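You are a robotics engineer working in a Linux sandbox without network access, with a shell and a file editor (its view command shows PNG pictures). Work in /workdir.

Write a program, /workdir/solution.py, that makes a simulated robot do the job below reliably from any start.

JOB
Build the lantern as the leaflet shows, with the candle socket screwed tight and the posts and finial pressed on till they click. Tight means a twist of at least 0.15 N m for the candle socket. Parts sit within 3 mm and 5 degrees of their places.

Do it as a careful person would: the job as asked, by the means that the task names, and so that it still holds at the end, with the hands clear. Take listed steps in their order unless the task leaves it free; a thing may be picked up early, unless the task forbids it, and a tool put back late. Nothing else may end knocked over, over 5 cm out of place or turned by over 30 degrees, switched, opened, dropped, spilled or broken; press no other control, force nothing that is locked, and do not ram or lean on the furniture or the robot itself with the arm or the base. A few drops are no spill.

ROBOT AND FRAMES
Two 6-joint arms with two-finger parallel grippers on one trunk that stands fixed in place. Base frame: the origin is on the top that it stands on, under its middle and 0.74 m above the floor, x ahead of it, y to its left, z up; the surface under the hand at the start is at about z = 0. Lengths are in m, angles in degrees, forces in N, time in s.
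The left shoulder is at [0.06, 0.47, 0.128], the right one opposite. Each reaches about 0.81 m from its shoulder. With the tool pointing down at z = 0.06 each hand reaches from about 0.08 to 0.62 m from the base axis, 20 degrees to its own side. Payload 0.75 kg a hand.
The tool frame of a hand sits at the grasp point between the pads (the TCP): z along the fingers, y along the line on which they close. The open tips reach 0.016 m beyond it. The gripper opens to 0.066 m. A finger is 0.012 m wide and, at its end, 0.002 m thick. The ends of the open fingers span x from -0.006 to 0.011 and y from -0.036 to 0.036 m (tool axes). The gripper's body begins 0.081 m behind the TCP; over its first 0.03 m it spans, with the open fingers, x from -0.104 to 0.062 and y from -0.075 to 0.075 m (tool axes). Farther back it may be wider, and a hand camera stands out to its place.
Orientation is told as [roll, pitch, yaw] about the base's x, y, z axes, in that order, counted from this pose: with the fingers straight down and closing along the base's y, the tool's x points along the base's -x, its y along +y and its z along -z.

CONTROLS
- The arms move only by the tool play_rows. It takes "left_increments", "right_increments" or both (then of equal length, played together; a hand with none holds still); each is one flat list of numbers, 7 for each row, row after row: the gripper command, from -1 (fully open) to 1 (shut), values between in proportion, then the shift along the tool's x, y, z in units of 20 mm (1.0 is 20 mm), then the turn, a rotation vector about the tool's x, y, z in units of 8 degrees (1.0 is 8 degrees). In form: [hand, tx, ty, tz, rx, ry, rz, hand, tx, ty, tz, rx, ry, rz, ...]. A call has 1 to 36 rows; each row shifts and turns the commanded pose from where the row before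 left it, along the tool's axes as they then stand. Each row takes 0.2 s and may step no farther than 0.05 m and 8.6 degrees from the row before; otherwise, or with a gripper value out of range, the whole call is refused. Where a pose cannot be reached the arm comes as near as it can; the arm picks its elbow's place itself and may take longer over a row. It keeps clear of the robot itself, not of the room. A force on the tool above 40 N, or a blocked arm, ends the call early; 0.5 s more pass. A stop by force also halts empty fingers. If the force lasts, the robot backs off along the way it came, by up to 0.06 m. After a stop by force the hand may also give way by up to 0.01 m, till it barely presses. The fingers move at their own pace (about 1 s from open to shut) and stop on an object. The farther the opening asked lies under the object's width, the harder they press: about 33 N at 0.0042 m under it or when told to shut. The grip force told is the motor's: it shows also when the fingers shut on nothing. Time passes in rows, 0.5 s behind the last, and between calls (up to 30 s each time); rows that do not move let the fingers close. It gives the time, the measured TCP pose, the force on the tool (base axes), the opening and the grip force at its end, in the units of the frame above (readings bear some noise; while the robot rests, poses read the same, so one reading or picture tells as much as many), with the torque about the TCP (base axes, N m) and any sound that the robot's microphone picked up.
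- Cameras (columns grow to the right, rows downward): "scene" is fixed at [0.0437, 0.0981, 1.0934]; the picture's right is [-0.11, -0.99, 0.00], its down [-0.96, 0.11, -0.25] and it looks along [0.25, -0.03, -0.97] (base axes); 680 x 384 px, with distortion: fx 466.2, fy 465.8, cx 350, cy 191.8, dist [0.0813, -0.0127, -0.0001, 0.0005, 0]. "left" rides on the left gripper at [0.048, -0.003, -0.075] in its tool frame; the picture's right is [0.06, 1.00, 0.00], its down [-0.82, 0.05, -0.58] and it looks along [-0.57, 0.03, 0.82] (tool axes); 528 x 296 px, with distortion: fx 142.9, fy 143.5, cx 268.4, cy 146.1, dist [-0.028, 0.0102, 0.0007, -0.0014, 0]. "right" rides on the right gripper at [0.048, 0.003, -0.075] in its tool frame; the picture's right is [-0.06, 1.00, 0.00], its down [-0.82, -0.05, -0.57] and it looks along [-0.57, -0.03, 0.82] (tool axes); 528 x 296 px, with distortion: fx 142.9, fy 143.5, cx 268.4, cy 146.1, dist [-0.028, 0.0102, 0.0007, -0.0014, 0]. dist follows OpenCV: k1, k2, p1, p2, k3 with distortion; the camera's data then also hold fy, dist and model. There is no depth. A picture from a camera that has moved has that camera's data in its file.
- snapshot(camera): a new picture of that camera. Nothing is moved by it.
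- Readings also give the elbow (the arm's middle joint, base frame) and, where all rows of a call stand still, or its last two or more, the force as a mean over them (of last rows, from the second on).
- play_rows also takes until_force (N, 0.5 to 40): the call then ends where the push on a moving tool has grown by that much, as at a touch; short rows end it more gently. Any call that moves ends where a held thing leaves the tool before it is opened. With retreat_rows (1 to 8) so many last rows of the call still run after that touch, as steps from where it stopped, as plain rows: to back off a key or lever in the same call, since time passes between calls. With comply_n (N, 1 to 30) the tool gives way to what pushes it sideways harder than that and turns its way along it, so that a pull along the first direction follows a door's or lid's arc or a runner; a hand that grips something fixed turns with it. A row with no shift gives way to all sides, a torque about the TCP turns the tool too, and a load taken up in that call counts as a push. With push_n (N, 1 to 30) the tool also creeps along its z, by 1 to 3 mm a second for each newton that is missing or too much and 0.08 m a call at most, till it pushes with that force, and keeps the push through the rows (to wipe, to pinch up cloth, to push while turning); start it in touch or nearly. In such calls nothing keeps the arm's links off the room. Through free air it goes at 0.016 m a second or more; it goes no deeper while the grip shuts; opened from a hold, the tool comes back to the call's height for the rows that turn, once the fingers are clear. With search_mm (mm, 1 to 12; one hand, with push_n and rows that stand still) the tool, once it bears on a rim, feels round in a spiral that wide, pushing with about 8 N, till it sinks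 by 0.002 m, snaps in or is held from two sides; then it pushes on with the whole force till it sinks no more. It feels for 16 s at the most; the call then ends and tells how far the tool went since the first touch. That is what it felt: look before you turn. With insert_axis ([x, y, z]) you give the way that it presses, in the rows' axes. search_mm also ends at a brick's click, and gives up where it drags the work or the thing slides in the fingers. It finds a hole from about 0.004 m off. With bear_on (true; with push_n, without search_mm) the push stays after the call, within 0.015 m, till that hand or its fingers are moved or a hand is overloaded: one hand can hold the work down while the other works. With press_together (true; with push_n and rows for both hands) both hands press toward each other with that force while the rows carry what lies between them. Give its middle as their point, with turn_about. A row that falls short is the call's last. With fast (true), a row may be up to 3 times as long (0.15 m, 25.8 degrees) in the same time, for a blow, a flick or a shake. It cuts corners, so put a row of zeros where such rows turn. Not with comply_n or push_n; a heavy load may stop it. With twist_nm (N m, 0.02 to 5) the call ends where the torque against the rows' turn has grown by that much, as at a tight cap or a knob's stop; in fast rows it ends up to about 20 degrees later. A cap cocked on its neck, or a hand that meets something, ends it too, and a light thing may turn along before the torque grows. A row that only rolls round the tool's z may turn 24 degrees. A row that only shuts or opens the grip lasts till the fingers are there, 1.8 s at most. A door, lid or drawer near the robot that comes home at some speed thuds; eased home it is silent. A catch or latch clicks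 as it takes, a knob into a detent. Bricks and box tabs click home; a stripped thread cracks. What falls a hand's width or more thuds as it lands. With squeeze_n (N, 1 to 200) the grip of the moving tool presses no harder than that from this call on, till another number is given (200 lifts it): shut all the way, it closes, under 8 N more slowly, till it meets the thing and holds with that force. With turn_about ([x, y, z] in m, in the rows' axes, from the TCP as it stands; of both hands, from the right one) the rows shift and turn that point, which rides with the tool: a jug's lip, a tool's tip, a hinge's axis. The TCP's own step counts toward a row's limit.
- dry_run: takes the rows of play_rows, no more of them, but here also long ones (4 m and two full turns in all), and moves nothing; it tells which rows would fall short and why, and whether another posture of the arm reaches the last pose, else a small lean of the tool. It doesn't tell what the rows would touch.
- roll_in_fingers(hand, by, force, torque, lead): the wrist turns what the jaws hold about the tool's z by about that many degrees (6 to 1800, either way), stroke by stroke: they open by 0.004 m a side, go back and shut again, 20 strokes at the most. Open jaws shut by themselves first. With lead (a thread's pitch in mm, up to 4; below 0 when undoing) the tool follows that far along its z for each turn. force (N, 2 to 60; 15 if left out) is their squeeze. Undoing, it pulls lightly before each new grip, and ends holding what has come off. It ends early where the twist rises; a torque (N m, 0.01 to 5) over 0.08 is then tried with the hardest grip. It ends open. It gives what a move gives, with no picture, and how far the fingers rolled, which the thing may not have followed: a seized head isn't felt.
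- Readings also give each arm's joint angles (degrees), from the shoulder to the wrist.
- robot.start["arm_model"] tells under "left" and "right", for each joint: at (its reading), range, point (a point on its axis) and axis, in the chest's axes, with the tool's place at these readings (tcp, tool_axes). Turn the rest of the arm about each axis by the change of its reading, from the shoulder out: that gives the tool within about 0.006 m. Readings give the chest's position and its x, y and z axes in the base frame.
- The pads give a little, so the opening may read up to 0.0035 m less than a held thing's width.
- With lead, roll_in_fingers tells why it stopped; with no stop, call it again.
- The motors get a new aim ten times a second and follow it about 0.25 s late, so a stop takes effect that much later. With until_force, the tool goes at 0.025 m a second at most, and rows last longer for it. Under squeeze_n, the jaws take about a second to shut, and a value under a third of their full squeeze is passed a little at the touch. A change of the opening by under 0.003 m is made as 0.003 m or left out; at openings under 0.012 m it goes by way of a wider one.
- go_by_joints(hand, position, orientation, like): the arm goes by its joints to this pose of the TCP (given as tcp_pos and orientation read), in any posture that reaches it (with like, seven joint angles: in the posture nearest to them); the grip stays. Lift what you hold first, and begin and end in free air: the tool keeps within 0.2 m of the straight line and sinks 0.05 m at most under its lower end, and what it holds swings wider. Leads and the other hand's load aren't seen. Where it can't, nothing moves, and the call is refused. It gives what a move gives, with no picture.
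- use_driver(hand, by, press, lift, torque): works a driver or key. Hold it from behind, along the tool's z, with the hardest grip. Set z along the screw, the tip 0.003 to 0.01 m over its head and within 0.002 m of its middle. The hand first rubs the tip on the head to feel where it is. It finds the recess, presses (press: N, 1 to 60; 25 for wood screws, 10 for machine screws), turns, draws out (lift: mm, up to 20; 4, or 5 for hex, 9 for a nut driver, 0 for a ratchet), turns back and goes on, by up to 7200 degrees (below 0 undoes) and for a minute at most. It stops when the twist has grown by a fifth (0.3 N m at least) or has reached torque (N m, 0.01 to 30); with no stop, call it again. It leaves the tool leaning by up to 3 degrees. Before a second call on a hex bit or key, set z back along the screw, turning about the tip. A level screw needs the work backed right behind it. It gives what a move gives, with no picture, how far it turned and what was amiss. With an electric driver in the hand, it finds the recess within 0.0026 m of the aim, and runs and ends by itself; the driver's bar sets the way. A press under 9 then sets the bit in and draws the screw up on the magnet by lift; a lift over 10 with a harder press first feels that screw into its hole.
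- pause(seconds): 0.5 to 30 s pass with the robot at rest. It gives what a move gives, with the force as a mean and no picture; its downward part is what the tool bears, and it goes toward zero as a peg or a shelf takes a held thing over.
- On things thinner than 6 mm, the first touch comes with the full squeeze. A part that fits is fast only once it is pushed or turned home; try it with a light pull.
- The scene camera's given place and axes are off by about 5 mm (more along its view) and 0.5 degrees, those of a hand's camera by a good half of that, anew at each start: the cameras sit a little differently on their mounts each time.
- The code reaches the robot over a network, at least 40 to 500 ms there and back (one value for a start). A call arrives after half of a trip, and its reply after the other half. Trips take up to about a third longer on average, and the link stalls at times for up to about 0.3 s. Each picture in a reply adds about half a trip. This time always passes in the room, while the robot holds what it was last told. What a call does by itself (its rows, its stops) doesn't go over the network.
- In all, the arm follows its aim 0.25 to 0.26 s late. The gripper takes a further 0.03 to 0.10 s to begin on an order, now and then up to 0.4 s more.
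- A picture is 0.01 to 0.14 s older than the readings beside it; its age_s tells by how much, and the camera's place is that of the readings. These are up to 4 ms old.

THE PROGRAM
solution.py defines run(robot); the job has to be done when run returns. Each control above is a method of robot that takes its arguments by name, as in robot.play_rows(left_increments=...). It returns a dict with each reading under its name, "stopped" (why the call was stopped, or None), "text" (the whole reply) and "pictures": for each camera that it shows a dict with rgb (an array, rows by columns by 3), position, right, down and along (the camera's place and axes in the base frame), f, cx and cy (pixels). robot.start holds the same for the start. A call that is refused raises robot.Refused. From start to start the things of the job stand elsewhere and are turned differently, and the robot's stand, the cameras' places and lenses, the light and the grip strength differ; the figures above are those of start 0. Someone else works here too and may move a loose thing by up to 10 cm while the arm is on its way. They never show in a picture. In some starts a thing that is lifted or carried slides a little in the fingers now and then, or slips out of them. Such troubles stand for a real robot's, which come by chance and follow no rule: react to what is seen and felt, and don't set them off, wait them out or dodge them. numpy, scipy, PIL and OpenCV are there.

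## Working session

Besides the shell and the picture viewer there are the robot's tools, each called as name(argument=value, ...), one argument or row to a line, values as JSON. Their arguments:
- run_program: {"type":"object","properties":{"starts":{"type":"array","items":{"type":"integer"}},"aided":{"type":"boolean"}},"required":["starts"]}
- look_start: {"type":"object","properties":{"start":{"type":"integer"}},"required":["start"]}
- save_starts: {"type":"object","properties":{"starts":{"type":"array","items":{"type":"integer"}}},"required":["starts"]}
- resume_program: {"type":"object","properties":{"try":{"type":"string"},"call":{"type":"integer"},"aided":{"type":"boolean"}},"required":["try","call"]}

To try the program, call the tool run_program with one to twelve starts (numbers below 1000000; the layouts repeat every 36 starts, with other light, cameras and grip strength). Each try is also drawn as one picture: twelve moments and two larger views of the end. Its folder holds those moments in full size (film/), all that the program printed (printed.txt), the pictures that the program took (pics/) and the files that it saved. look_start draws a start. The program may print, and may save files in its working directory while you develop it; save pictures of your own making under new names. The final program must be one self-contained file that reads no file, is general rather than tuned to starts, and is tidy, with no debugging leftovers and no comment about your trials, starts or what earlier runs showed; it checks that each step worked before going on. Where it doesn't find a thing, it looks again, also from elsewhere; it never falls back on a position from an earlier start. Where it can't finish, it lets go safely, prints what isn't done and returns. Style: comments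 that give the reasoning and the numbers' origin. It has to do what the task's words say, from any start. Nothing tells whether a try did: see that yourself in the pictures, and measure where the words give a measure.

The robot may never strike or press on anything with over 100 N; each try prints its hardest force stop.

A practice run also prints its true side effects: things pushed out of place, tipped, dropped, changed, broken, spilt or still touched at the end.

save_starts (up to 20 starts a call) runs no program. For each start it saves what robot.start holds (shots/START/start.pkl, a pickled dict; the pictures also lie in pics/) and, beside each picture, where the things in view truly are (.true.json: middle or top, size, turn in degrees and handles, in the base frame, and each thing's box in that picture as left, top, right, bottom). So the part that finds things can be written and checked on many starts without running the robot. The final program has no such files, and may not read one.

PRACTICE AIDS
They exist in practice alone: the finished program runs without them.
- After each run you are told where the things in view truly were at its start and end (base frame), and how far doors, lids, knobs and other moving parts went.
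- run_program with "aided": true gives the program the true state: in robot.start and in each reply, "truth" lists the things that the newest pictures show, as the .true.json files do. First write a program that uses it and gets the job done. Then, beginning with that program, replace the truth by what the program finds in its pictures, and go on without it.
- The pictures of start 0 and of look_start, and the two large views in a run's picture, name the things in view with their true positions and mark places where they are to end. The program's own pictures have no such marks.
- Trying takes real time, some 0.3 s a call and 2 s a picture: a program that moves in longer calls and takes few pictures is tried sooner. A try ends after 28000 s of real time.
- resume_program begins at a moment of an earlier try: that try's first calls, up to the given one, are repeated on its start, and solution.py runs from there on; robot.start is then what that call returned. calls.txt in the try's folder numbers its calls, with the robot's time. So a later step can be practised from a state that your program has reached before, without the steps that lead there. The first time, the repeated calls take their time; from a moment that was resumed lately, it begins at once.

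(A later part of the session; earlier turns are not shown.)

```bash
cd /workdir; wc -l src/*.py; cat src/40_motion.py
```

```text
   197 src/10_kin.py
   296 src/20_shapes.py
   519 src/30_vision.py
   326 src/40_motion.py
   194 src/50_plan.py
   289 src/60_find.py
   420 src/70_job.py
   137 src/dev.py
   109 src/exp.py
    19 src/hyst.py
    26 src/probe.py
    18 src/wide.py
  2550 total
# ---------------------------------------------------------------------------------- keeping clear

OPEN = 66 * MM


@functools.lru_cache(None)
def finger_balls(width):
    """Balls (x, y, z, radius) that fill the two tapering fingers, in the tool frame."""
    balls = []
    for z in (15, 10, 3, -6, -18, -32, -48, -62):
        radius = np.interp(z, (-55, -35, -15, 5, 16), (25, 23, 15.5, 7, 2)) / 2
        near, far = np.interp(z, (-62, -40, 16), (26, 20, 8.3)), np.interp(z, (-55, 16), (-28, -1.5))
        for x, side in itertools.product(np.linspace(far + 0.7 * radius, near - 0.7 * radius, 3), (1, -1)):
            balls.append((x, side * (width / MM / 2 + radius), z, radius))
    return np.array(balls) * MM


# Rail, motor housing, camera and wrist, as the other hand's camera shows them, and 3 mm more.
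HAND_BALLS = np.array([(x, y, -84, 16) for x in (-18, 10) for y in range(-63, 64, 18)]
                      + [(x, y, z, 19) for x in (-45, -72, -101) for y in (-11, 11) for z in (-105, -122)]
                      + [(52, 0, -81, 15), (38, 0, -104, 15)] + [(0, 0, z, 46) for z in (-130, -165, -200)]) * MM
FOREARM_BALLS = np.array([(0, 0, z, 36 if 90 < z < 200 else 52) for z in range(0, 281, 40)]) * MM
UPPER_ARM_BALLS = np.array([(0, 0, z, 52) for z in range(130, 311, 45)]) * MM


def load_balls(shape, frame):
    """Points all over a held shape, as balls without a radius."""
    points = []
    for middle, half in shape.bulk:
        size = half if len(half) == 3 else half[[0, 0, 1]]
        grid = np.array(list(itertools.product(*(np.linspace(-1, 1, 2 + int(h / 0.012)) for h in size))))
        if len(half) == 2:
            grid[:, :2] = unit(grid[:, :2])
        points.append(middle + size * grid[np.abs(grid).max(axis=1) > 0.7])
    return np.pad(carry(frame, np.vstack(points)), ((0, 0), (0, 1)))


def arm_balls(width, load=None, settled=False):
    """Balls that fill the upper arm, the forearm and the hand with its load, and what their gaps count. Once
    a hand is settled by eye, the fingers' place is known much better than the rest, and theirs count threefold."""
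    hand = [(HAND_BALLS, 1), (finger_balls(round(width, 3)), 3 if settled else 1)]
    if load is not None:
        hand.append((load_balls(load.shape, load.local), 1))
    return [np.vstack([np.c_[balls, np.full(len(balls), gain)] for balls, gain in link])
            for link in ([(UPPER_ARM_BALLS, 1)], [(FOREARM_BALLS, 1)], hand)]


def gaps_to(things, points, far):
    """How far each point is from the bulk of some (shape, pose) pairs, as long as that is not far."""
    gaps, squares = np.full(len(points), far), np.square(points).sum(axis=1)
    for shape, frame in things:
        for middle, half in shape.bulk:
            middle = carry(frame, middle)
            near = np.flatnonzero(squares - 2 * points @ middle + middle @ middle < (np.linalg.norm(half) + far) ** 2)
            local = np.abs((points[near] - middle) @ frame[:3, :3])
            beyond = (local if len(half) == 3 else np.c_[np.hypot(local[:, 0], local[:, 1]), local[:, 2]]) - half
            distance = np.linalg.norm(np.maximum(beyond, 0), axis=1) + np.minimum(beyond.max(axis=1), 0)
            gaps[near] = np.minimum(gaps[near], distance)
    return gaps


class Room:
    """Tells how far one arm stays from the table and from a list of (shape, pose) pairs."""

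    def __init__(self, world, hand, things, balls, table=True):
        self.world, self.hand, self.things, self.balls, self.table = world, hand, things, balls, table
        self.radius, self.gain = np.vstack(balls)[:, 3:].T

    def clearance(self, joints):
        """The least gap for each row of joints; gaps over 5 cm are not told apart."""
        joints = np.atleast_2d(joints)
        if len(joints) >= 400:
            return np.concatenate([self.clearance(some) for some in np.array_split(joints, len(joints) // 200)])
        points = np.concatenate([balls[:, :3] @ frame[:, :3, :3].transpose(0, 2, 1) + frame[:, None, :3, 3]
                                 for balls, frame in zip(self.balls, self.world.links(self.hand, joints))], axis=1)
        gaps = gaps_to(self.things, points.reshape(-1, 3), 0.11).reshape(points.shape[:2])
        if self.table:
            gaps = np.minimum(gaps, points[..., 2])
        return np.minimum(((gaps - self.radius) * self.gain).min(axis=1), 0.05)

    def route(self, start, goal):
        """Joint waypoints from start to goal: straight if that is free, else up and over."""
        def lifted(joints, height):
            return np.clip(solve(self.hand, raised(forward(self.hand, joints), height)), JOINT_LOW, JOINT_HIGH)

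        def trials():
            yield [start, goal]
            for up, down in sorted(itertools.product((0, 0.03, 0.07, 0.12, 0.18), repeat=2), key=sum)[1:]:
                yield [start, lifted(start, up), lifted(goal, down), goal]
            random = self.world.random
            for count in range(400):
                ends = lifted(start, random.uniform(0, 0.12)), lifted(goal, random.uniform(0, 0.12))
                ways = np.linspace(*ends, 3 + count % 2)[1:-1]
                ways = ways + random.normal(size=ways.shape) * (18, 14, 14, 25, 20, 25) * DEG * (0.5 + count / 300)
                yield [start, ends[0], *np.clip(ways - (0, 10 * DEG, 0, 0, 0, 0), JOINT_LOW, JOINT_HIGH), ends[1], goal]

        # In mid-air the arm cuts corners and trails by a centimetre or two; near the ends it may
        # be as close to things as the ends themselves are.
        ends = self.clearance(np.array([start, goal]))
        if ends[1] < -4 * MM:
            raise NoWay(f"there is no room for the {self.hand} arm")
        best, shortfall = None, np.inf
        for count, trial in enumerate(trials()):
            path = np.vstack([start, *between(trial, 2.5 * DEG)])
            gone = np.cumsum(np.append(0, np.linalg.norm(np.diff(path, axis=0), axis=1))) * 0.3
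            wanted = np.minimum(0.03, np.minimum(ends[0] + 0.25 * gone, ends[1] + 0.25 * (gone[-1] - gone)))
            gaps = self.clearance(path)
            short = (wanted - gaps).max() + (gaps < np.minimum(ends.min() - MM, 4 * MM)).any()
            short += joint_room(path).min() < min(*joint_room(path[[0, -1]]), 0) - 2 * DEG
            if short < shortfall:
                best, shortfall = trial, short
            if shortfall < (2 + count / 25) * MM:
                return best
        raise NoWay(f"the {self.hand} arm has no free way")


def between(waypoints, step):
    """Rows of joints, no more than a step apart, that lead from the first waypoint through the rest."""
    return [row for a, b in zip(waypoints, waypoints[1:]) if np.abs(b - a).max() > 1e-6
            for row in np.linspace(a, b, 1 + int(np.ceil(np.abs(b - a).max() / step)))[1:]]


# ---------------------------------------------------------------------------------- moving

# In N m per radian, from the force that the readings tell for a command beyond a stop.
STIFFNESS = np.array([66, 160, 212, 100, 100, 30])


def lag(joints):
    """How far friction keeps each joint behind its command, as moves to and fro show it. The
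    shoulder's grows with the load as the arm stretches out."""
    return np.array([0.33 * DEG, 0.52 * DEG + 0.0068 * joints[1], 0.42 * DEG, 0.05 * DEG, 0.05 * DEG, 0.25 * DEG])


def sides(change):
    """The side to which each joint's command leads for a move: none where it hardly has to turn."""
    return np.clip(change / (0.12 * DEG), -1, 1)


def resting_pose(world, hand):
    """A pose close to the shoulder, clear of the work, that hides little of it from the scene camera."""
    eye = world.camera("scene")[0][:3, 3]
    spots = np.array(list(itertools.product(np.arange(0.03, 0.54, 0.03), np.arange(-0.45, 0.63, 0.03), [0.0])))
    poses = []
    for outward, (radius, height, lean) in itertools.product((20, 45, 70, 95), ((0.2, 0.3, 0), (0.3, 0.42, 40))):
        towards = -SENSE[hand] * outward * DEG
        poses.append(pose(SHOULDER[hand] * (1, 1, 0) + turn(2, towards) @ (radius, 0, height),
                          tool_axes(towards, lean * DEG)))
    room = Room(world, hand, world.scene(()), arm_balls(OPEN))
    return min((tool for tool in poses if room.clearance(solve(hand, tool))[0] > 0.03), key=lambda tool: np.isfinite(
        first_hits(world.arm(hand, solve(hand, tool)), eye, unit(spots - eye))[0]).sum())


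class Arms:
    """Drives the arms to true poses, through their readings' errors and their joints' friction."""

    def __init__(self, robot, world):
        self.robot, self.world = robot, world
        self.reply = robot.start
        self.opening = dict.fromkeys(HANDS, OPEN)
        self.clicked = False                # whether a click was heard since this was last cleared
        self.aim = dict(world.joints)       # the commanded joints, as far as they are known
        self.rest = {hand: resting_pose(world, hand) for hand in HANDS}

    def call(self, control, **arguments):
        try:
            self.reply = dict(getattr(self.robot, control)(**arguments))
        except self.robot.Refused as refusal:
            raise Trouble(f"{control} was refused: {refusal}") from None
        # A row that is out of reach also ends the call, but is told under a name of its own.
        self.reply["stopped"] = next((name for name in self.reply if "out of reach" in name), self.reply["stopped"])
        self.clicked |= "snap" in str(self.reply.get("heard"))
        for hand in HANDS:
            self.world.read_joints(hand, solve(hand, read_pose(self.reply, hand)))
            self.world.width[hand] = self.reply[hand + "_width"]
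        return self.reply

    def play(self, hand, aims, **options):
        """Plays one row for each row of joints, or more where the step is too long for one."""
        rows, last = [], forward(hand, self.aim[hand])
        for tool in forward(hand, np.array(aims)):
            step = inverse(last) @ tool
            shift, twist = step[:3, 3], spin_of(step[:3, :3])
            count = int(max(np.linalg.norm(shift) / 0.048, np.linalg.norm(twist) / (8.4 * DEG))) + 1
            rows += [[1 - 2 * self.opening[hand] / OPEN, *(shift @ spin(twist * k / count) / count / 0.02),
                      *(twist / count / (8 * DEG))] for k in range(count)]
            last = tool
        for first in range(0, len(rows), 36):
            self.call("play_rows", **{hand + "_increments": np.ravel(rows[first:first + 36]).tolist()}, **options)
            if self.reply["stopped"]:
                break
        stopped, joints = self.reply["stopped"] or "", self.world.joints[hand]
        if "on the row's line" in stopped:
            way = np.array([self.aim[hand], *between([self.aim[hand], *aims], 0.05 * DEG)])
            joints = way[np.linalg.norm((forward(hand, way) - forward(hand, joints))[:, :3, 3], axis=1).argmin()]
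        elif "out of reach" in stopped:
            self.world.barred[hand].append(aims[-1])
        self.aim[hand] = joints if stopped else aims[-1]
        return self.reply

    def room(self, hand):
        world, load = self.world, self.world.load(hand)
        return Room(world, hand, world.scene([OTHER[hand]], [load]),
                    arm_balls(max(world.width[hand], self.opening[hand]), load))

    def free(self, reply):
        if reply["stopped"]:
            raise Trouble(f"a move was cut short: {reply['stopped']}")

    def arrive(self, hand, route, tool, trust):
        """Plays a route and ends it from half a degree beyond the friction's reach, with every joint
        turning as it will when the tool sinks. The lag is then known, and with it the command;
        trust is how much this one reading counts in that, as each move has some noise of its own."""
        goal = route[-1]
        change = self.world.joints_for(hand, raised(tool, -0.01)) - goal
        way, behind = np.where(change > -0.02 * DEG, 1, -1), lag(goal)
        rest = goal + sides(change) * behind
        rows = between(route[:-1] + [goal - way * (behind + 0.5 * DEG)], 6 * DEG)
        self.free(self.play(hand, rows + rows[-1:] + [goal + way * behind] * 2 + [rest]))
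        self.aim[hand] = rest + trust * (self.world.joints[hand] - goal)

    def travel(self, hand, tool, *next_poses):
        """Goes to a pose round whatever is in the way, ready to sink from there; into a tight place it
        goes straight down. The other arm withdraws if it hinders that or the poses that come next."""
        world, other = self.world, OTHER[hand]
        goals = world.joints_for(hand, np.array([tool, *next_poses]))
        if joint_room(goals[0]) < -3 * DEG:
            raise NoWay(f"the {hand} arm does not reach")
        balls = self.room(hand).balls
        if Room(world, hand, world.arm(other, world.joints[other]), balls, table=False).clearance(goals).min() < 5 * MM:
            self.park(other)
        if self.room(hand).clearance(goals[0])[0] < -4 * MM:
            raise NoWay(f"there is no room for the {hand} arm")
        over = raised(tool, self.headroom(hand, tool))
        try:
            route = self.room(hand).route(world.joints[hand], world.joints_for(hand, over))
        except NoWay:
            self.park(other)
            route = self.room(hand).route(world.joints[hand], world.joints_for(hand, over))
        self.arrive(hand, route, over, 1.0)
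        if over[2, 3] > tool[2, 3]:
            self.settle(hand, over, 3 * MM)
            self.free(self.slide(hand, tool))

    def visit(self, hand, tool):
        """Goes roughly to a pose, which is enough for a look."""
        goal = self.world.joints_for(hand, tool)
        if np.abs(goal - self.world.joints[hand]).max() > 3 * DEG:
            rows = between(self.room(hand).route(self.world.joints[hand], goal), 6 * DEG)
            self.free(self.play(hand, rows + rows[-1:]))

    def park(self, hand):
        self.visit(hand, self.rest[hand])

    def settle(self, hand, tool, near, point=(0, 0, 0)):
        """Moves to a pose close by, again and again until a point of the tool is near enough to its aim."""
        for count in range(5):
            error = carry(self.world.pose(hand), point) - carry(tool, point)
            if np.linalg.norm(error * (1, 1, 0.5)) < near * (1 + count / 8) and miss(self.world.pose(hand), tool)[1] < DEG:
                return
            self.arrive(hand, [self.aim[hand], self.world.joints_for(hand, tool)], tool, 0.6)

    def line(self, hand, tool, step):
        """Rows straight to a pose, each joint's command leading by its lag."""
        start = self.world.pose(hand)
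        twist = np.append(tool[:3, 3] - start[:3, 3], spin_of(tool[:3, :3] @ start[:3, :3].T))
        length = np.linalg.norm(twist[:3])
        count = int(length / step) + 1
        path = self.world.joints_for(hand, np.array([nudged(start, twist * k / count) for k in range(count + 1)]))
        return [joints + sides((joints - before) * count * min(0.01 / max(length, 1e-4), 1)) * lag(joints)
                for before, joints in zip(path, path[1:])]

    def slide(self, hand, tool, step=8 * MM, **options):
        rows = self.line(hand, tool, step)
        return self.play(hand, rows + rows[-1:], **options)

    def sink(self, hand, tool, step):
        """Slides gently down to a pose and tells how far short of it the tool stays. Friction alone can
        trip the stop on force or hold the tool back, so it only counts as blocked if a further push of
        up to 12 mm (5 to 13 N) takes it no farther."""
        def short():
            return self.world.pose(hand)[2, 3] - tool[2, 3]

        while short() > 3 * MM:
            stopped, before = self.slide(hand, tool, step, until_force=10)["stopped"], short()
            if before > 3 * MM:
                self.slide(hand, raised(tool, max(before - 12 * MM, 0) if stopped else -min(before, 6 * MM)), step)
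            if not stopped or before - short() < 3 * MM:
                break
        return short()

    def headroom(self, hand, tool, least=0.0):
        """How far straight over a pose, and at least so far if the arm reaches, the hand and its load
        are 2 cm clear of everything, or as clear as they get."""
        heights = np.union1d(np.arange(0, least + 0.15, 0.01), [least])
        joints = self.world.joints_for(hand, raised([tool] * len(heights), heights))
        reached = np.logical_and.accumulate((joint_room(joints) > -4 * DEG) | (heights == 0))
        merit = 10 * np.minimum(heights, least) + np.minimum(self.room(hand).clearance(joints), 0.02)
        return heights[merit[reached].argmax()]

    def rise(self, hand, least=0.0):
        """Rises straight, by some height and out of any tight place."""
        height = self.headroom(hand, self.world.pose(hand), least)
        if height > 0:
            self.free(self.slide(hand, raised(self.world.pose(hand), height), 12 * MM))

    def roll(self, hand, angle, step, **options):
        """Turns the tool about its own z, which takes the last joint alone."""
        count = int(abs(angle) / step) + 1
        row = [1 - 2 * self.opening[hand] / OPEN, 0, 0, 0, 0, 0, angle / count / (8 * DEG)]
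        self.call("play_rows", **{hand + "_increments": row * count}, **options)
        turned = self.aim[hand] + (0, 0, 0, 0, 0, SENSE[hand] * angle)
        self.aim[hand] = self.world.joints[hand] if self.reply["stopped"] else turned
        return self.reply

    def press(self, hand, point, force):
        """Presses a point straight down. A soft joint pushes by as much as its command lies beyond
        it, so each is sent as far ahead as its share of the force asks; 0 takes the push off."""
        joints = self.world.joints[hand]
        ahead = -force * (lever(point - self.world.pose(hand)[:3, 3]) @ jacobian(hand, joints))[2] / STIFFNESS
        aim = joints + ahead + sides(ahead) * lag(joints)
        return self.play(hand, [*np.linspace(self.aim[hand], aim, 5)[1:], aim, aim])

    def grip(self, hand, opening, **options):
        self.opening[hand] = opening
        return self.play(hand, [self.aim[hand]] * 3, **options)
```

```bash
cd /workdir; cat src/70_job.py | head -520
```

```text
# ---------------------------------------------------------------------------------- the job

TRIES = 5               # for each step
SEATED = 4.5 * MM       # a part that is farther from its place stands on a rim: the least stroke is 12 mm
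AWKWARD = 6             # a plan's cost from which a change of grip on the table is weighed
# Where lining up by eye has failed twice, the places round the aim are tried, in mm.
DODGES = ((0, 0), (0, 0), (1.5, 0), (-1.5, 0), (0, 1.5), (0, -1.5))
TWIST = 0.2             # N m beyond the wrist's friction; the task asks for 0.15


def tipped(degrees, height, middle=0):
    """A part's pose when tipped over about a point of its axis, so many mm up, that lies at a height."""
    return pose((0, 0, height * MM), turn(1, degrees * DEG)) @ pose((0, 0, -middle * MM))


class Job:
    def __init__(self, robot):
        self.world = world = World(robot.start)
        upright, square, anyhow = (np.eye(4), 0), (np.eye(4), 90 * DEG), 360 * DEG
        self.base = world.add("base", base_shape(), square)
        self.dish = world.add("dish", dish_shape(), upright, turned=True, wobble=1.5)
        self.socket = world.add("socket", socket_shape(), (tipped(90, 14.4, 19), anyhow), upright,
                                (tipped(74, 13.8, 19), anyhow), (tipped(180, 38.5), 0), turned=True)
        self.candle = world.add("candle", candle_shape(), upright, (tipped(90, 9.8, 28), anyhow), turned=True)
        self.frame = world.add("frame", frame_shape(), square, wobble=1.5)
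        self.roof = world.add("roof", roof_shape(), square, turned=True, wobble=0.7)
        self.finial = world.add("finial", finial_shape(), (tipped(82, 13, 17), anyhow), upright, turned=True, wobble=1.5)
        self.holder = world.add("holder", holder_shape(), (np.eye(4), 180 * DEG), rough=1)
        self.rack = world.add("rack", rack_shape(), (np.eye(4), anyhow), rough=1)
        self.shelves = world.add("shelves", shelves_shape(), upright, rough=FURNITURE)
        self.leaflet = world.add("leaflet", leaflet_shape(), (tipped(30, 0), 0), rough=FURNITURE)
        self.posts = [world.add(f"post {count + 1}", post_shape(), (tipped(90, 11.6, 65), anyhow), slender=True)
                      for count in range(4)]
        self.panes = {colour: world.add(colour + " pane", pane_shape(colour), slender=True) for colour in PANES}
        # Both lean a little in their slots, and may stand off their middles.
        for post, slot in zip(self.posts, POST_SLOTS):
            world.put(post, pose((slot, 0, 24 * MM)), doubt(0.6, 0.5, 1, 0.3), self.holder)
        for pane, slot in zip(self.panes.values(), PANE_SLOTS):
            world.put(pane, pose((0, slot, 8 * MM)), doubt(1, 1, 0.5, 0.3) * (1.5, 0.6, 1, 1.3, 0.2, 1), self.rack)
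        self.arms = Arms(robot, world)
        self.eyes = Eyes(robot, world, self.arms, [self.base, self.rack, self.holder, self.frame, self.roof,
                                                   self.finial, self.socket, self.dish, self.candle])
        self.held = None        # the handling and the grip of the part that is in a hand
        self.ends = []          # where that part came from and where it goes, as (carrier, pose) pairs
        self.trusted = set()    # things that seemed gone in this step, and were then found in their places
        self.sides = {}         # each pane's place

    # ------------------------------------------------------------------------------ taking

    def expect(self, body, shares):
        """Raises Missing if a thing should have shown in some views and did not."""
        shares = [share for share in shares if share is not None]
        if shares and not seen(max(shares)) and body not in self.trusted:
            raise Missing(body)

    def holds(self, hand, how):
        """The pads give by up to 3.5 mm, but less on something thin."""
        return max(how.width - 4.5 * MM, 0.35 * how.width) < self.world.width[hand] < how.width + 2 * MM

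    def approach(self, part, how, hand, grip):
        """Brings the open fingers round a part."""
        world, arms, eyes = self.world, self.arms, self.eyes
        arms.grip(hand, how.opening)
        arms.travel(hand, raised(world.pose(part) @ grip, STANDOFF), world.pose(part) @ grip)
        axis = world.pose(part)[:3, 2]
        shares = eyes.look(hand, self.base, part.root, part, anew=part if axis[2] < 0.5 else None)
        self.expect(part.root, [shares.get(part.root), shares.get(part)])
        if axis @ world.pose(part)[:3, 2] < np.cos(15 * DEG):
            raise Trouble(f"the {part.name} lies otherwise than it seemed")
        arms.settle(hand, raised(world.pose(part) @ grip, STANDOFF), 1.5 * MM)
        if arms.sink(hand, world.pose(part) @ grip, 8 * MM) > 6 * MM:
            raise Missing(part, "does not let the fingers down round it")
        eyes.look(hand, part)

    def take(self, part, how, plan):
        world, arms, hand, stand = self.world, self.arms, plan.hand, part.root
        self.approach(part, how, hand, plan.grip)
        arms.grip(hand, 0, squeeze_n=how.squeeze)
        if not self.holds(hand, how):
            raise Missing(part, f"is not between the fingers, which shut to {world.width[hand] / MM:.0f} mm")
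        self.held, self.ends, arms.clicked = (how, plan.grip), [(part.parent, part.local)], False
        world.clasp(part, hand, plan.grip)
        arms.rise(hand, how.stroke + HOVER if stand is self.base else how.lift)
        if stand is not part:
            world.loosen(stand, 2 * stand.give)     # it may have been dragged along a little

    # ------------------------------------------------------------------------------ placing

    def watch(self, part, stops):
        """Has the idle hand look at the foot of a held part. The holding hand's camera judges
        distance poorly, so a view across its own is best."""
        world, idle = self.world, OTHER[part.parent]
        marks = load_balls(part.shape, stops[1] @ part.local)[:, :3]
        marks = marks[marks[:, 2] < marks[:, 2].min() + 0.04]
        _, tool = lookout(world, idle, marks, stops, heading(stops[0][:3, 1]) + np.pi / 2)
        if tool is not None and miss(world.pose(idle), tool)[0] > 12 * MM:
            self.arms.opening[idle] = OPEN
            with contextlib.suppress(NoWay):
                self.arms.visit(idle, tool)

    def cameras(self, part, hand, carrier):
        """Who looks at a part being placed. From aside, the dish mirrors too much to be measured."""
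        return [hand] if carrier is None or part is self.dish else [OTHER[hand], hand]

    def inspect(self, part, hand, carrier, jump=4):
        """Looks at a part and at what it goes on; tells how well each matched in each view."""
        root = carrier.root if carrier else self.base
        views = [self.eyes.look(camera, root, carrier, part, jump=jump) for camera in self.cameras(part, hand, carrier)]
        if carrier:
            self.expect(root, [view.get(body) for view in views for body in (root, carrier)])
        return [view[part] for view in views if view[part] is not None]

    def line_up(self, part, how, carrier, place):
        """Brings a held part to just over its place, by eye. Returns the tool's pose as a function of
        the part's height over that place."""
        world, arms, hand = self.world, self.arms, part.parent

        def tool(height):
            return raised(world.pose(carrier) @ place, height) @ inverse(part.local)

        arms.travel(hand, tool(how.stroke + HOVER), tool(0))
        if len(self.cameras(part, hand, carrier)) > 1:
            self.watch(part, [tool(0), tool(how.stroke), tool(STANDOFF)])
        world.loosen(part, part.give)
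        if not seen((self.inspect(part, hand, carrier) or [1])[0]):
            self.inspect(part, hand, carrier, jump=10)      # it may have slid a long way
        arms.settle(hand, tool(how.stroke + 4 * MM), 2 * MM, part.local[:3, 3])
        if carrier:
            self.inspect(part, hand, carrier)
            arms.settle(hand, tool(how.stroke + 4 * MM), 0.9 * MM, part.local[:3, 3])
        return tool

    def astray(self, part, carrier, place):
        """How far a part is from a place: at its middle, or in height at any corner."""
        off = carry(self.world.pose(part), part.shape.corners) - carry(self.world.pose(carrier) @ place, part.shape.corners)
        return max(np.linalg.norm(off.mean(axis=0)), np.abs(off[:, 2]).max())

    def set_down(self, part, how, carrier, place):
        """Lowers a held part into its place. The arm is soft and stops at a touch, so a part that
        lands on a rim does no harm and is lined up anew."""
        world, arms, hand = self.world, self.arms, part.parent
        self.ends.append((carrier, place))
        # Half of its way in, a part is past the rim, and finds the rest when let go or pressed.
        enough = min(how.stroke / 2, 8 * MM)
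        for dodge in DODGES:
            tool = self.line_up(part, how, carrier, pose(np.append(dodge, 0) * MM) @ place)
            short = arms.sink(hand, tool(-2 * MM), 3 * MM if how.stroke < 0.03 else 5 * MM) - 2 * MM
            if not self.holds(hand, how):
                raise Trouble(f"the {part.name} has slipped out")
            if arms.clicked or (carrier is None and short < 2 * SEATED):
                return
            # The touch may have shifted both; only a look tells whether it is down all round.
            world.loosen(part, part.give)
            world.loosen(self.base, 1.5 * self.base.give)
            if short < enough:
                self.inspect(part, hand, carrier)
                short = self.astray(part, carrier, place)
                if short < enough:
                    return
            arms.rise(hand, tool(how.stroke + HOVER)[2, 3] - world.pose(hand)[2, 3])
        raise Trouble(f"the {part.name} stays {short / MM:.0f} mm from its place")

    def click(self, part):
        """Presses a held part straight down, harder and harder, until it is heard to click."""
        world, arms, hand = self.world, self.arms, part.parent
        for force in (10, 15, 20, 25, 30):
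            if not arms.clicked:
                arms.press(hand, world.pose(part)[:3, 3], force)
        arms.press(hand, np.zeros(3), 0)
        if not arms.clicked:
            raise Trouble(f"the {part.name} does not click")

    def let_go(self, part, carrier, place):
        world, arms, hand, how = self.world, self.arms, part.parent, self.held[0]
        world.put(part, place, doubt(1, 1, 1) if carrier else doubt(3, 0.05, 3, 0.3), carrier)
        arms.grip(hand, how.opening)
        self.held = None
        arms.rise(hand, STANDOFF)

    def put_back(self, part):
        """Returns a held part to where it came from, or at least lets go of it on something."""
        world, hand, how, (carrier, place) = self.world, part.parent, self.held[0], self.ends[0]
        try:
            self.set_down(part, how._replace(stroke=0.7 * how.lift), carrier, place)
        except Trouble:
            if not self.holds(hand, how):
                raise
            self.arms.sink(hand, raised(world.pose(hand), -world.pose(part)[2, 3] - 0.02), 5 * MM)
            carrier, place = None, world.pose(part)
        self.let_go(part, carrier, place)

    # ------------------------------------------------------------------------------ carrying

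    def relay(self, part, how, goals, direct):
        """Sets a part down on the table, turned or stood up, if that makes its way easier than the
        direct one. Tells whether it did."""
        stations = [(station, period) for spot in free_spots(self.world, part) for rest, period in part.rests[:2]
                    for _, station in turned(pose(spot) @ rest, np.arange(0, period - 1e-6, 30 * DEG) if period else [0])]
        onward = choose(self.world, part, how, goals, [station for station, _ in stations]) if stations else []
        ends = [end for plan, (station, period) in zip(onward, stations) if plan.hand
                for end in turned(station, np.arange(0, 6.28, period) if period else ALL_ROUND, plan.cost + 3)]
        ways = [way._replace(stroke=5 * MM) for way in (how, *how.others) if ends]
        plan, how = min([(direct, None)] + [(choose(self.world, part, way, ends)[0], way) for way in ways],
                        key=lambda option: option[0].cost)
        if how is None:
            return False
        self.take(part, how, plan)
        self.set_down(part, how, None, ends[plan.goal][1])
        self.let_go(part, None, ends[plan.goal][1])
        self.expect(part, [self.eyes.look(plan.hand, self.base, part)[part]])
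        return True

    def bring(self, part, how, carrier, places):
        """Takes a part and lowers it into the easiest of its (cost, pose) places; returns that pose."""
        world = self.world

        def goals():
            return [(cost, world.pose(carrier) @ place) for cost, place in places]

        if part.parent not in HANDS:
            self.eyes.check_table()
            plan = choose(world, part, how, goals())[0]
            if plan.cost > AWKWARD and self.relay(part, how, goals(), plan):
                plan = choose(world, part, how, goals())[0]
            if plan.hand is None:
                raise Trouble(f"no grip takes the {part.name} to its place")
            self.take(part, how, plan)
        self.eyes.check_table()
        costs = placing(world, part.parent, part, how, self.held[1][None], goals())[:, 0]
        if not np.isfinite(costs.min()):
            self.put_back(part)
            raise Trouble(f"the {part.name} can no longer be placed with that grip")
        self.set_down(part, how, carrier, places[costs.argmin()][1])
        return places[costs.argmin()][1]

    def sits(self, part, carrier, places):
        return part.parent is carrier and min(self.astray(part, carrier, place) for _, place in places) < SEATED

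    def fit(self, part, how, carrier, places):
        """Puts a part in its place, lets go, and looks whether it stays there. One view can misjudge
        that, and to take a part off again is a risk of its own, so all views have to speak against it."""
        if self.sits(part, carrier, places):
            return
        place = self.bring(part, how, carrier, places)
        cameras, shares = self.cameras(part, part.parent, carrier), []
        self.let_go(part, carrier, place)
        for camera in cameras:
            self.world.put(part, place, part.give, carrier)
            shares.append(self.eyes.look(camera, carrier.root, carrier, part)[part])
            if seen(shares[-1]) and self.sits(part, carrier, places):
                return
        self.expect(part, shares)
        if not self.sits(part, carrier, places):
            raise Missing(part, f"seems to sit {self.astray(part, carrier, place) / MM:.0f} mm off its place")

    def press_on(self, part, how, carrier, places):
        """Fits a part that clicks. The click shows that it is home, and from then on it cannot move."""
        place = self.bring(part, how, carrier, places)
        self.click(part)
        part.fast = True
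        self.let_go(part, carrier, place)
        self.world.put(part, place, np.zeros(6), carrier)
        self.world.loosen(self.base, self.base.give)

    # ------------------------------------------------------------------------------ the steps

    def sweep(self):
        """The hand that can turn the socket farthest in one stroke, its first grip, and that angle."""
        world, strokes = self.world, []
        for hand in HANDS:
            costs = taking(world, hand, SCREWING, [world.pose(self.socket)])[0]
            rolls = SENSE[hand] * np.array([world.joints_for(hand, world.pose(self.socket) @ grip)[5] for _, grip in SCREWING.grips])
            order = np.argsort(rolls)
            for first, steps in itertools.product(range(len(order)), range(3, 16)):
                if first + steps < len(order):
                    strokes.append((costs[order[first:first + steps + 1]].max() + 24 / steps, hand, order[first], steps))
        cost, hand, first, steps = min(strokes)
        if not np.isfinite(cost):
            raise Trouble("there is no room to turn the socket")
        return hand, SCREWING.grips[first][1], steps * ALL_ROUND[1]

    def screw(self):
        """Turns the socket clockwise, stroke by stroke, until it resists a fast twist and then a slow one."""
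        world, arms = self.world, self.arms
        hand, grip, stroke = self.sweep()
        arms.park(OTHER[hand])
        self.approach(self.socket, SCREWING, hand, grip)
        first, turns = world.joints[hand][5], 0
        while turns < 6:        # twice what the thread has
            arms.grip(hand, 0, squeeze_n=SCREWING.squeeze)
            if not self.holds(hand, SCREWING):
                raise Missing(self.socket, "is not between the fingers")
            tight = (arms.roll(hand, stroke, 7 * DEG, twist_nm=TWIST)["stopped"]
                     and arms.roll(hand, 14 * DEG, 2 * DEG, twist_nm=TWIST)["stopped"])
            turns += abs(world.joints[hand][5] - first) / (360 * DEG)
            if not self.holds(hand, SCREWING):
                raise Missing(self.socket, "has left the fingers")
            arms.grip(hand, SCREWING.opening)
            if tight:
                arms.rise(hand, STANDOFF)
                return
            arms.free(arms.roll(hand, SENSE[hand] * (first - arms.aim[hand][5]), 20 * DEG))
        raise Trouble("the socket turns without getting tight")

    def fit_socket(self):
        self.fit(self.socket, SOCKET, self.base, turned(SOCKET_START, ALL_ROUND))
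        self.screw()
        self.socket.fast = True
        self.world.put(self.socket, SOCKET_PLACE, np.zeros(6), self.base)
        self.world.loosen(self.base, 2 * self.base.give)

    def fit_post(self):
        """The hole that is hardest to reach goes first, as each post takes some room from the next."""
        world, base = self.world, self.world.pose(self.base)
        holes = [hole for hole in POST_PLACES if all(miss(post.local, hole)[0] > 0.01 for post in self.posts if post.fast)]
        loose = [post for post in self.posts if not post.fast]
        loose = [post for post in loose if post.parent is not self.holder] or loose
        hardest, post = holes[0], loose[0]
        if post.parent not in HANDS:
            costs = np.array([[choose(world, post, POST, turned(base @ hole, SQUARE))[0].cost for post in loose] for hole in holes])
            row = np.minimum(costs.min(axis=1), 20).argmax()
            hardest, post = holes[row], loose[costs[row].argmin()]
        self.press_on(post, POST, self.base, sum((turned(hole, SQUARE, 0 if hole is hardest else 6) for hole in holes), []))

    def pane_cost(self, colour, place):
        goals = turned(self.world.pose(self.base) @ place, SQUARE[::2])
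        return min(choose(self.world, self.panes[colour], PANE, goals)[0].cost, 30)

    def fit_panes(self, pair):
        """The base is alike on all sides, so the red pane may go on whichever suits the arms best; a
        tie goes to the one that faces the robot. The leaflet leaves the order within a pair free."""
        if not self.sides:
            costs = {colour: [self.pane_cost(colour, place) for place in PANE_PLACES] for colour in PANES}
            front = min(range(4), key=lambda side: 10 * (self.world.pose(self.base) @ PANE_PLACES[side])[0, 3] + sum(
                costs[colour][(side + count) % 4] for count, colour in enumerate(PANES_ROUND)))
            self.sides = {colour: PANE_PLACES[(front + count) % 4] for count, colour in enumerate(PANES_ROUND)}
        if all(self.panes[colour].parent is self.rack for colour in pair):
            first, second = (self.pane_cost(colour, self.sides[colour]) for colour in pair)
            pair = pair[::-1] if first > second + 4 else pair
        for colour in sorted(pair, key=lambda colour: self.panes[colour].parent is self.rack):
            self.fit(self.panes[colour], PANE, self.base, turned(self.sides[colour], SQUARE[::2]))

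    def steps(self):
        """The leaflet's steps, in its order."""
        do = functools.partial
        return [("finding the parts", do(self.eyes.survey, self.base, self.leaflet, self.shelves)),
                ("the drip dish", do(self.fit, self.dish, DISH, self.base, turned(DISH_PLACE, ALL_ROUND))),
                ("the socket, screwed tight", self.fit_socket),
                ("the candle", do(self.fit, self.candle, CANDLE, self.socket, turned(CANDLE_PLACE, ALL_ROUND))),
                *[(f"the {nth} post", self.fit_post) for nth in ("first", "second", "third", "fourth")],
                ("the green and blue panes", do(self.fit_panes, PANES[:2])),
                ("the red and yellow panes", do(self.fit_panes, PANES[2:])),
                ("the top frame", do(self.fit, self.frame, FRAME, self.base, turned(FRAME_PLACE, SQUARE))),
                ("the roof", do(self.fit, self.roof, ROOF, self.frame, turned(ROOF_PLACE, SQUARE))),
                ("the finial", do(self.press_on, self.finial, FINIAL, self.roof, turned(FINIAL_PLACE, ALL_ROUND)))]

    # ------------------------------------------------------------------------------ trouble

    def free_hands(self):
        """Gets both hands up and clear, with their load if they still have it. Returns a part that
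        one has lost; it is taken to have fallen straight down, until a look tells better."""
        world, arms, lost = self.world, self.arms, None
        for hand in HANDS:
            part = world.load(hand)
            if part and not self.holds(hand, self.held[0]):
                under = world.pose(part)[:3, 3] * (1, 1, 0)
                world.put(part, pose(under) @ (part.rests[0][0] if part.rests else np.eye(4)), doubt(5, 0.05, 5, 0.3))
                for carrier, place in self.ends:
                    if np.linalg.norm((world.pose(carrier) @ place)[:2, 3] - under[:2]) < 0.01:
                        world.put(part, place, doubt(1, 0.05, 1, 0.3), carrier)
                lost, self.held = part, None
                self.eyes.upset.add(part)
            if not world.load(hand) and arms.opening[hand] == 0:
                arms.grip(hand, min(world.width[hand] + 14 * MM, OPEN))
            arms.rise(hand)
        return lost

    def recover(self, trouble, regrip):
        missing = self.free_hands() or getattr(trouble, "body", None)
        self.eyes.check_table()
        if missing:
            before = self.world.pose(missing) if missing.known else None
            self.eyes.find(missing)
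            if before is not None and miss(before, self.world.pose(missing))[0] < 8 * MM:
                self.trusted.add(missing)
        elif regrip and self.held:
            self.put_back(self.world.load("left") or self.world.load("right"))

    def attempt(self, step):
        """Tries a step a few times; after every second failure a held part is gripped anew."""
        trouble, self.trusted = None, set()
        for count in range(TRIES):
            try:
                if trouble:
                    self.recover(trouble, regrip=count % 2 == 0)
                step()
                return True
            except Trouble as latest:
                trouble = latest
                print(f"  {trouble}")
        return False

    def finish(self):
        """Leaves nothing in the hands, and the hands clear of the work."""
        with contextlib.suppress(Trouble):
            self.free_hands()
            if self.held:
                self.put_back(self.world.load("left") or self.world.load("right"))
        for hand in HANDS:
            with contextlib.suppress(Trouble):
                self.arms.park(hand)


def run(robot):
    job = Job(robot)
    steps = job.steps()
    while steps and job.attempt(steps[0][1]):
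        print("Done:", steps.pop(0)[0])
    job.finish()
    print("Not done: " + "; ".join(name for name, _ in steps) if steps else "The lantern is built.")
```

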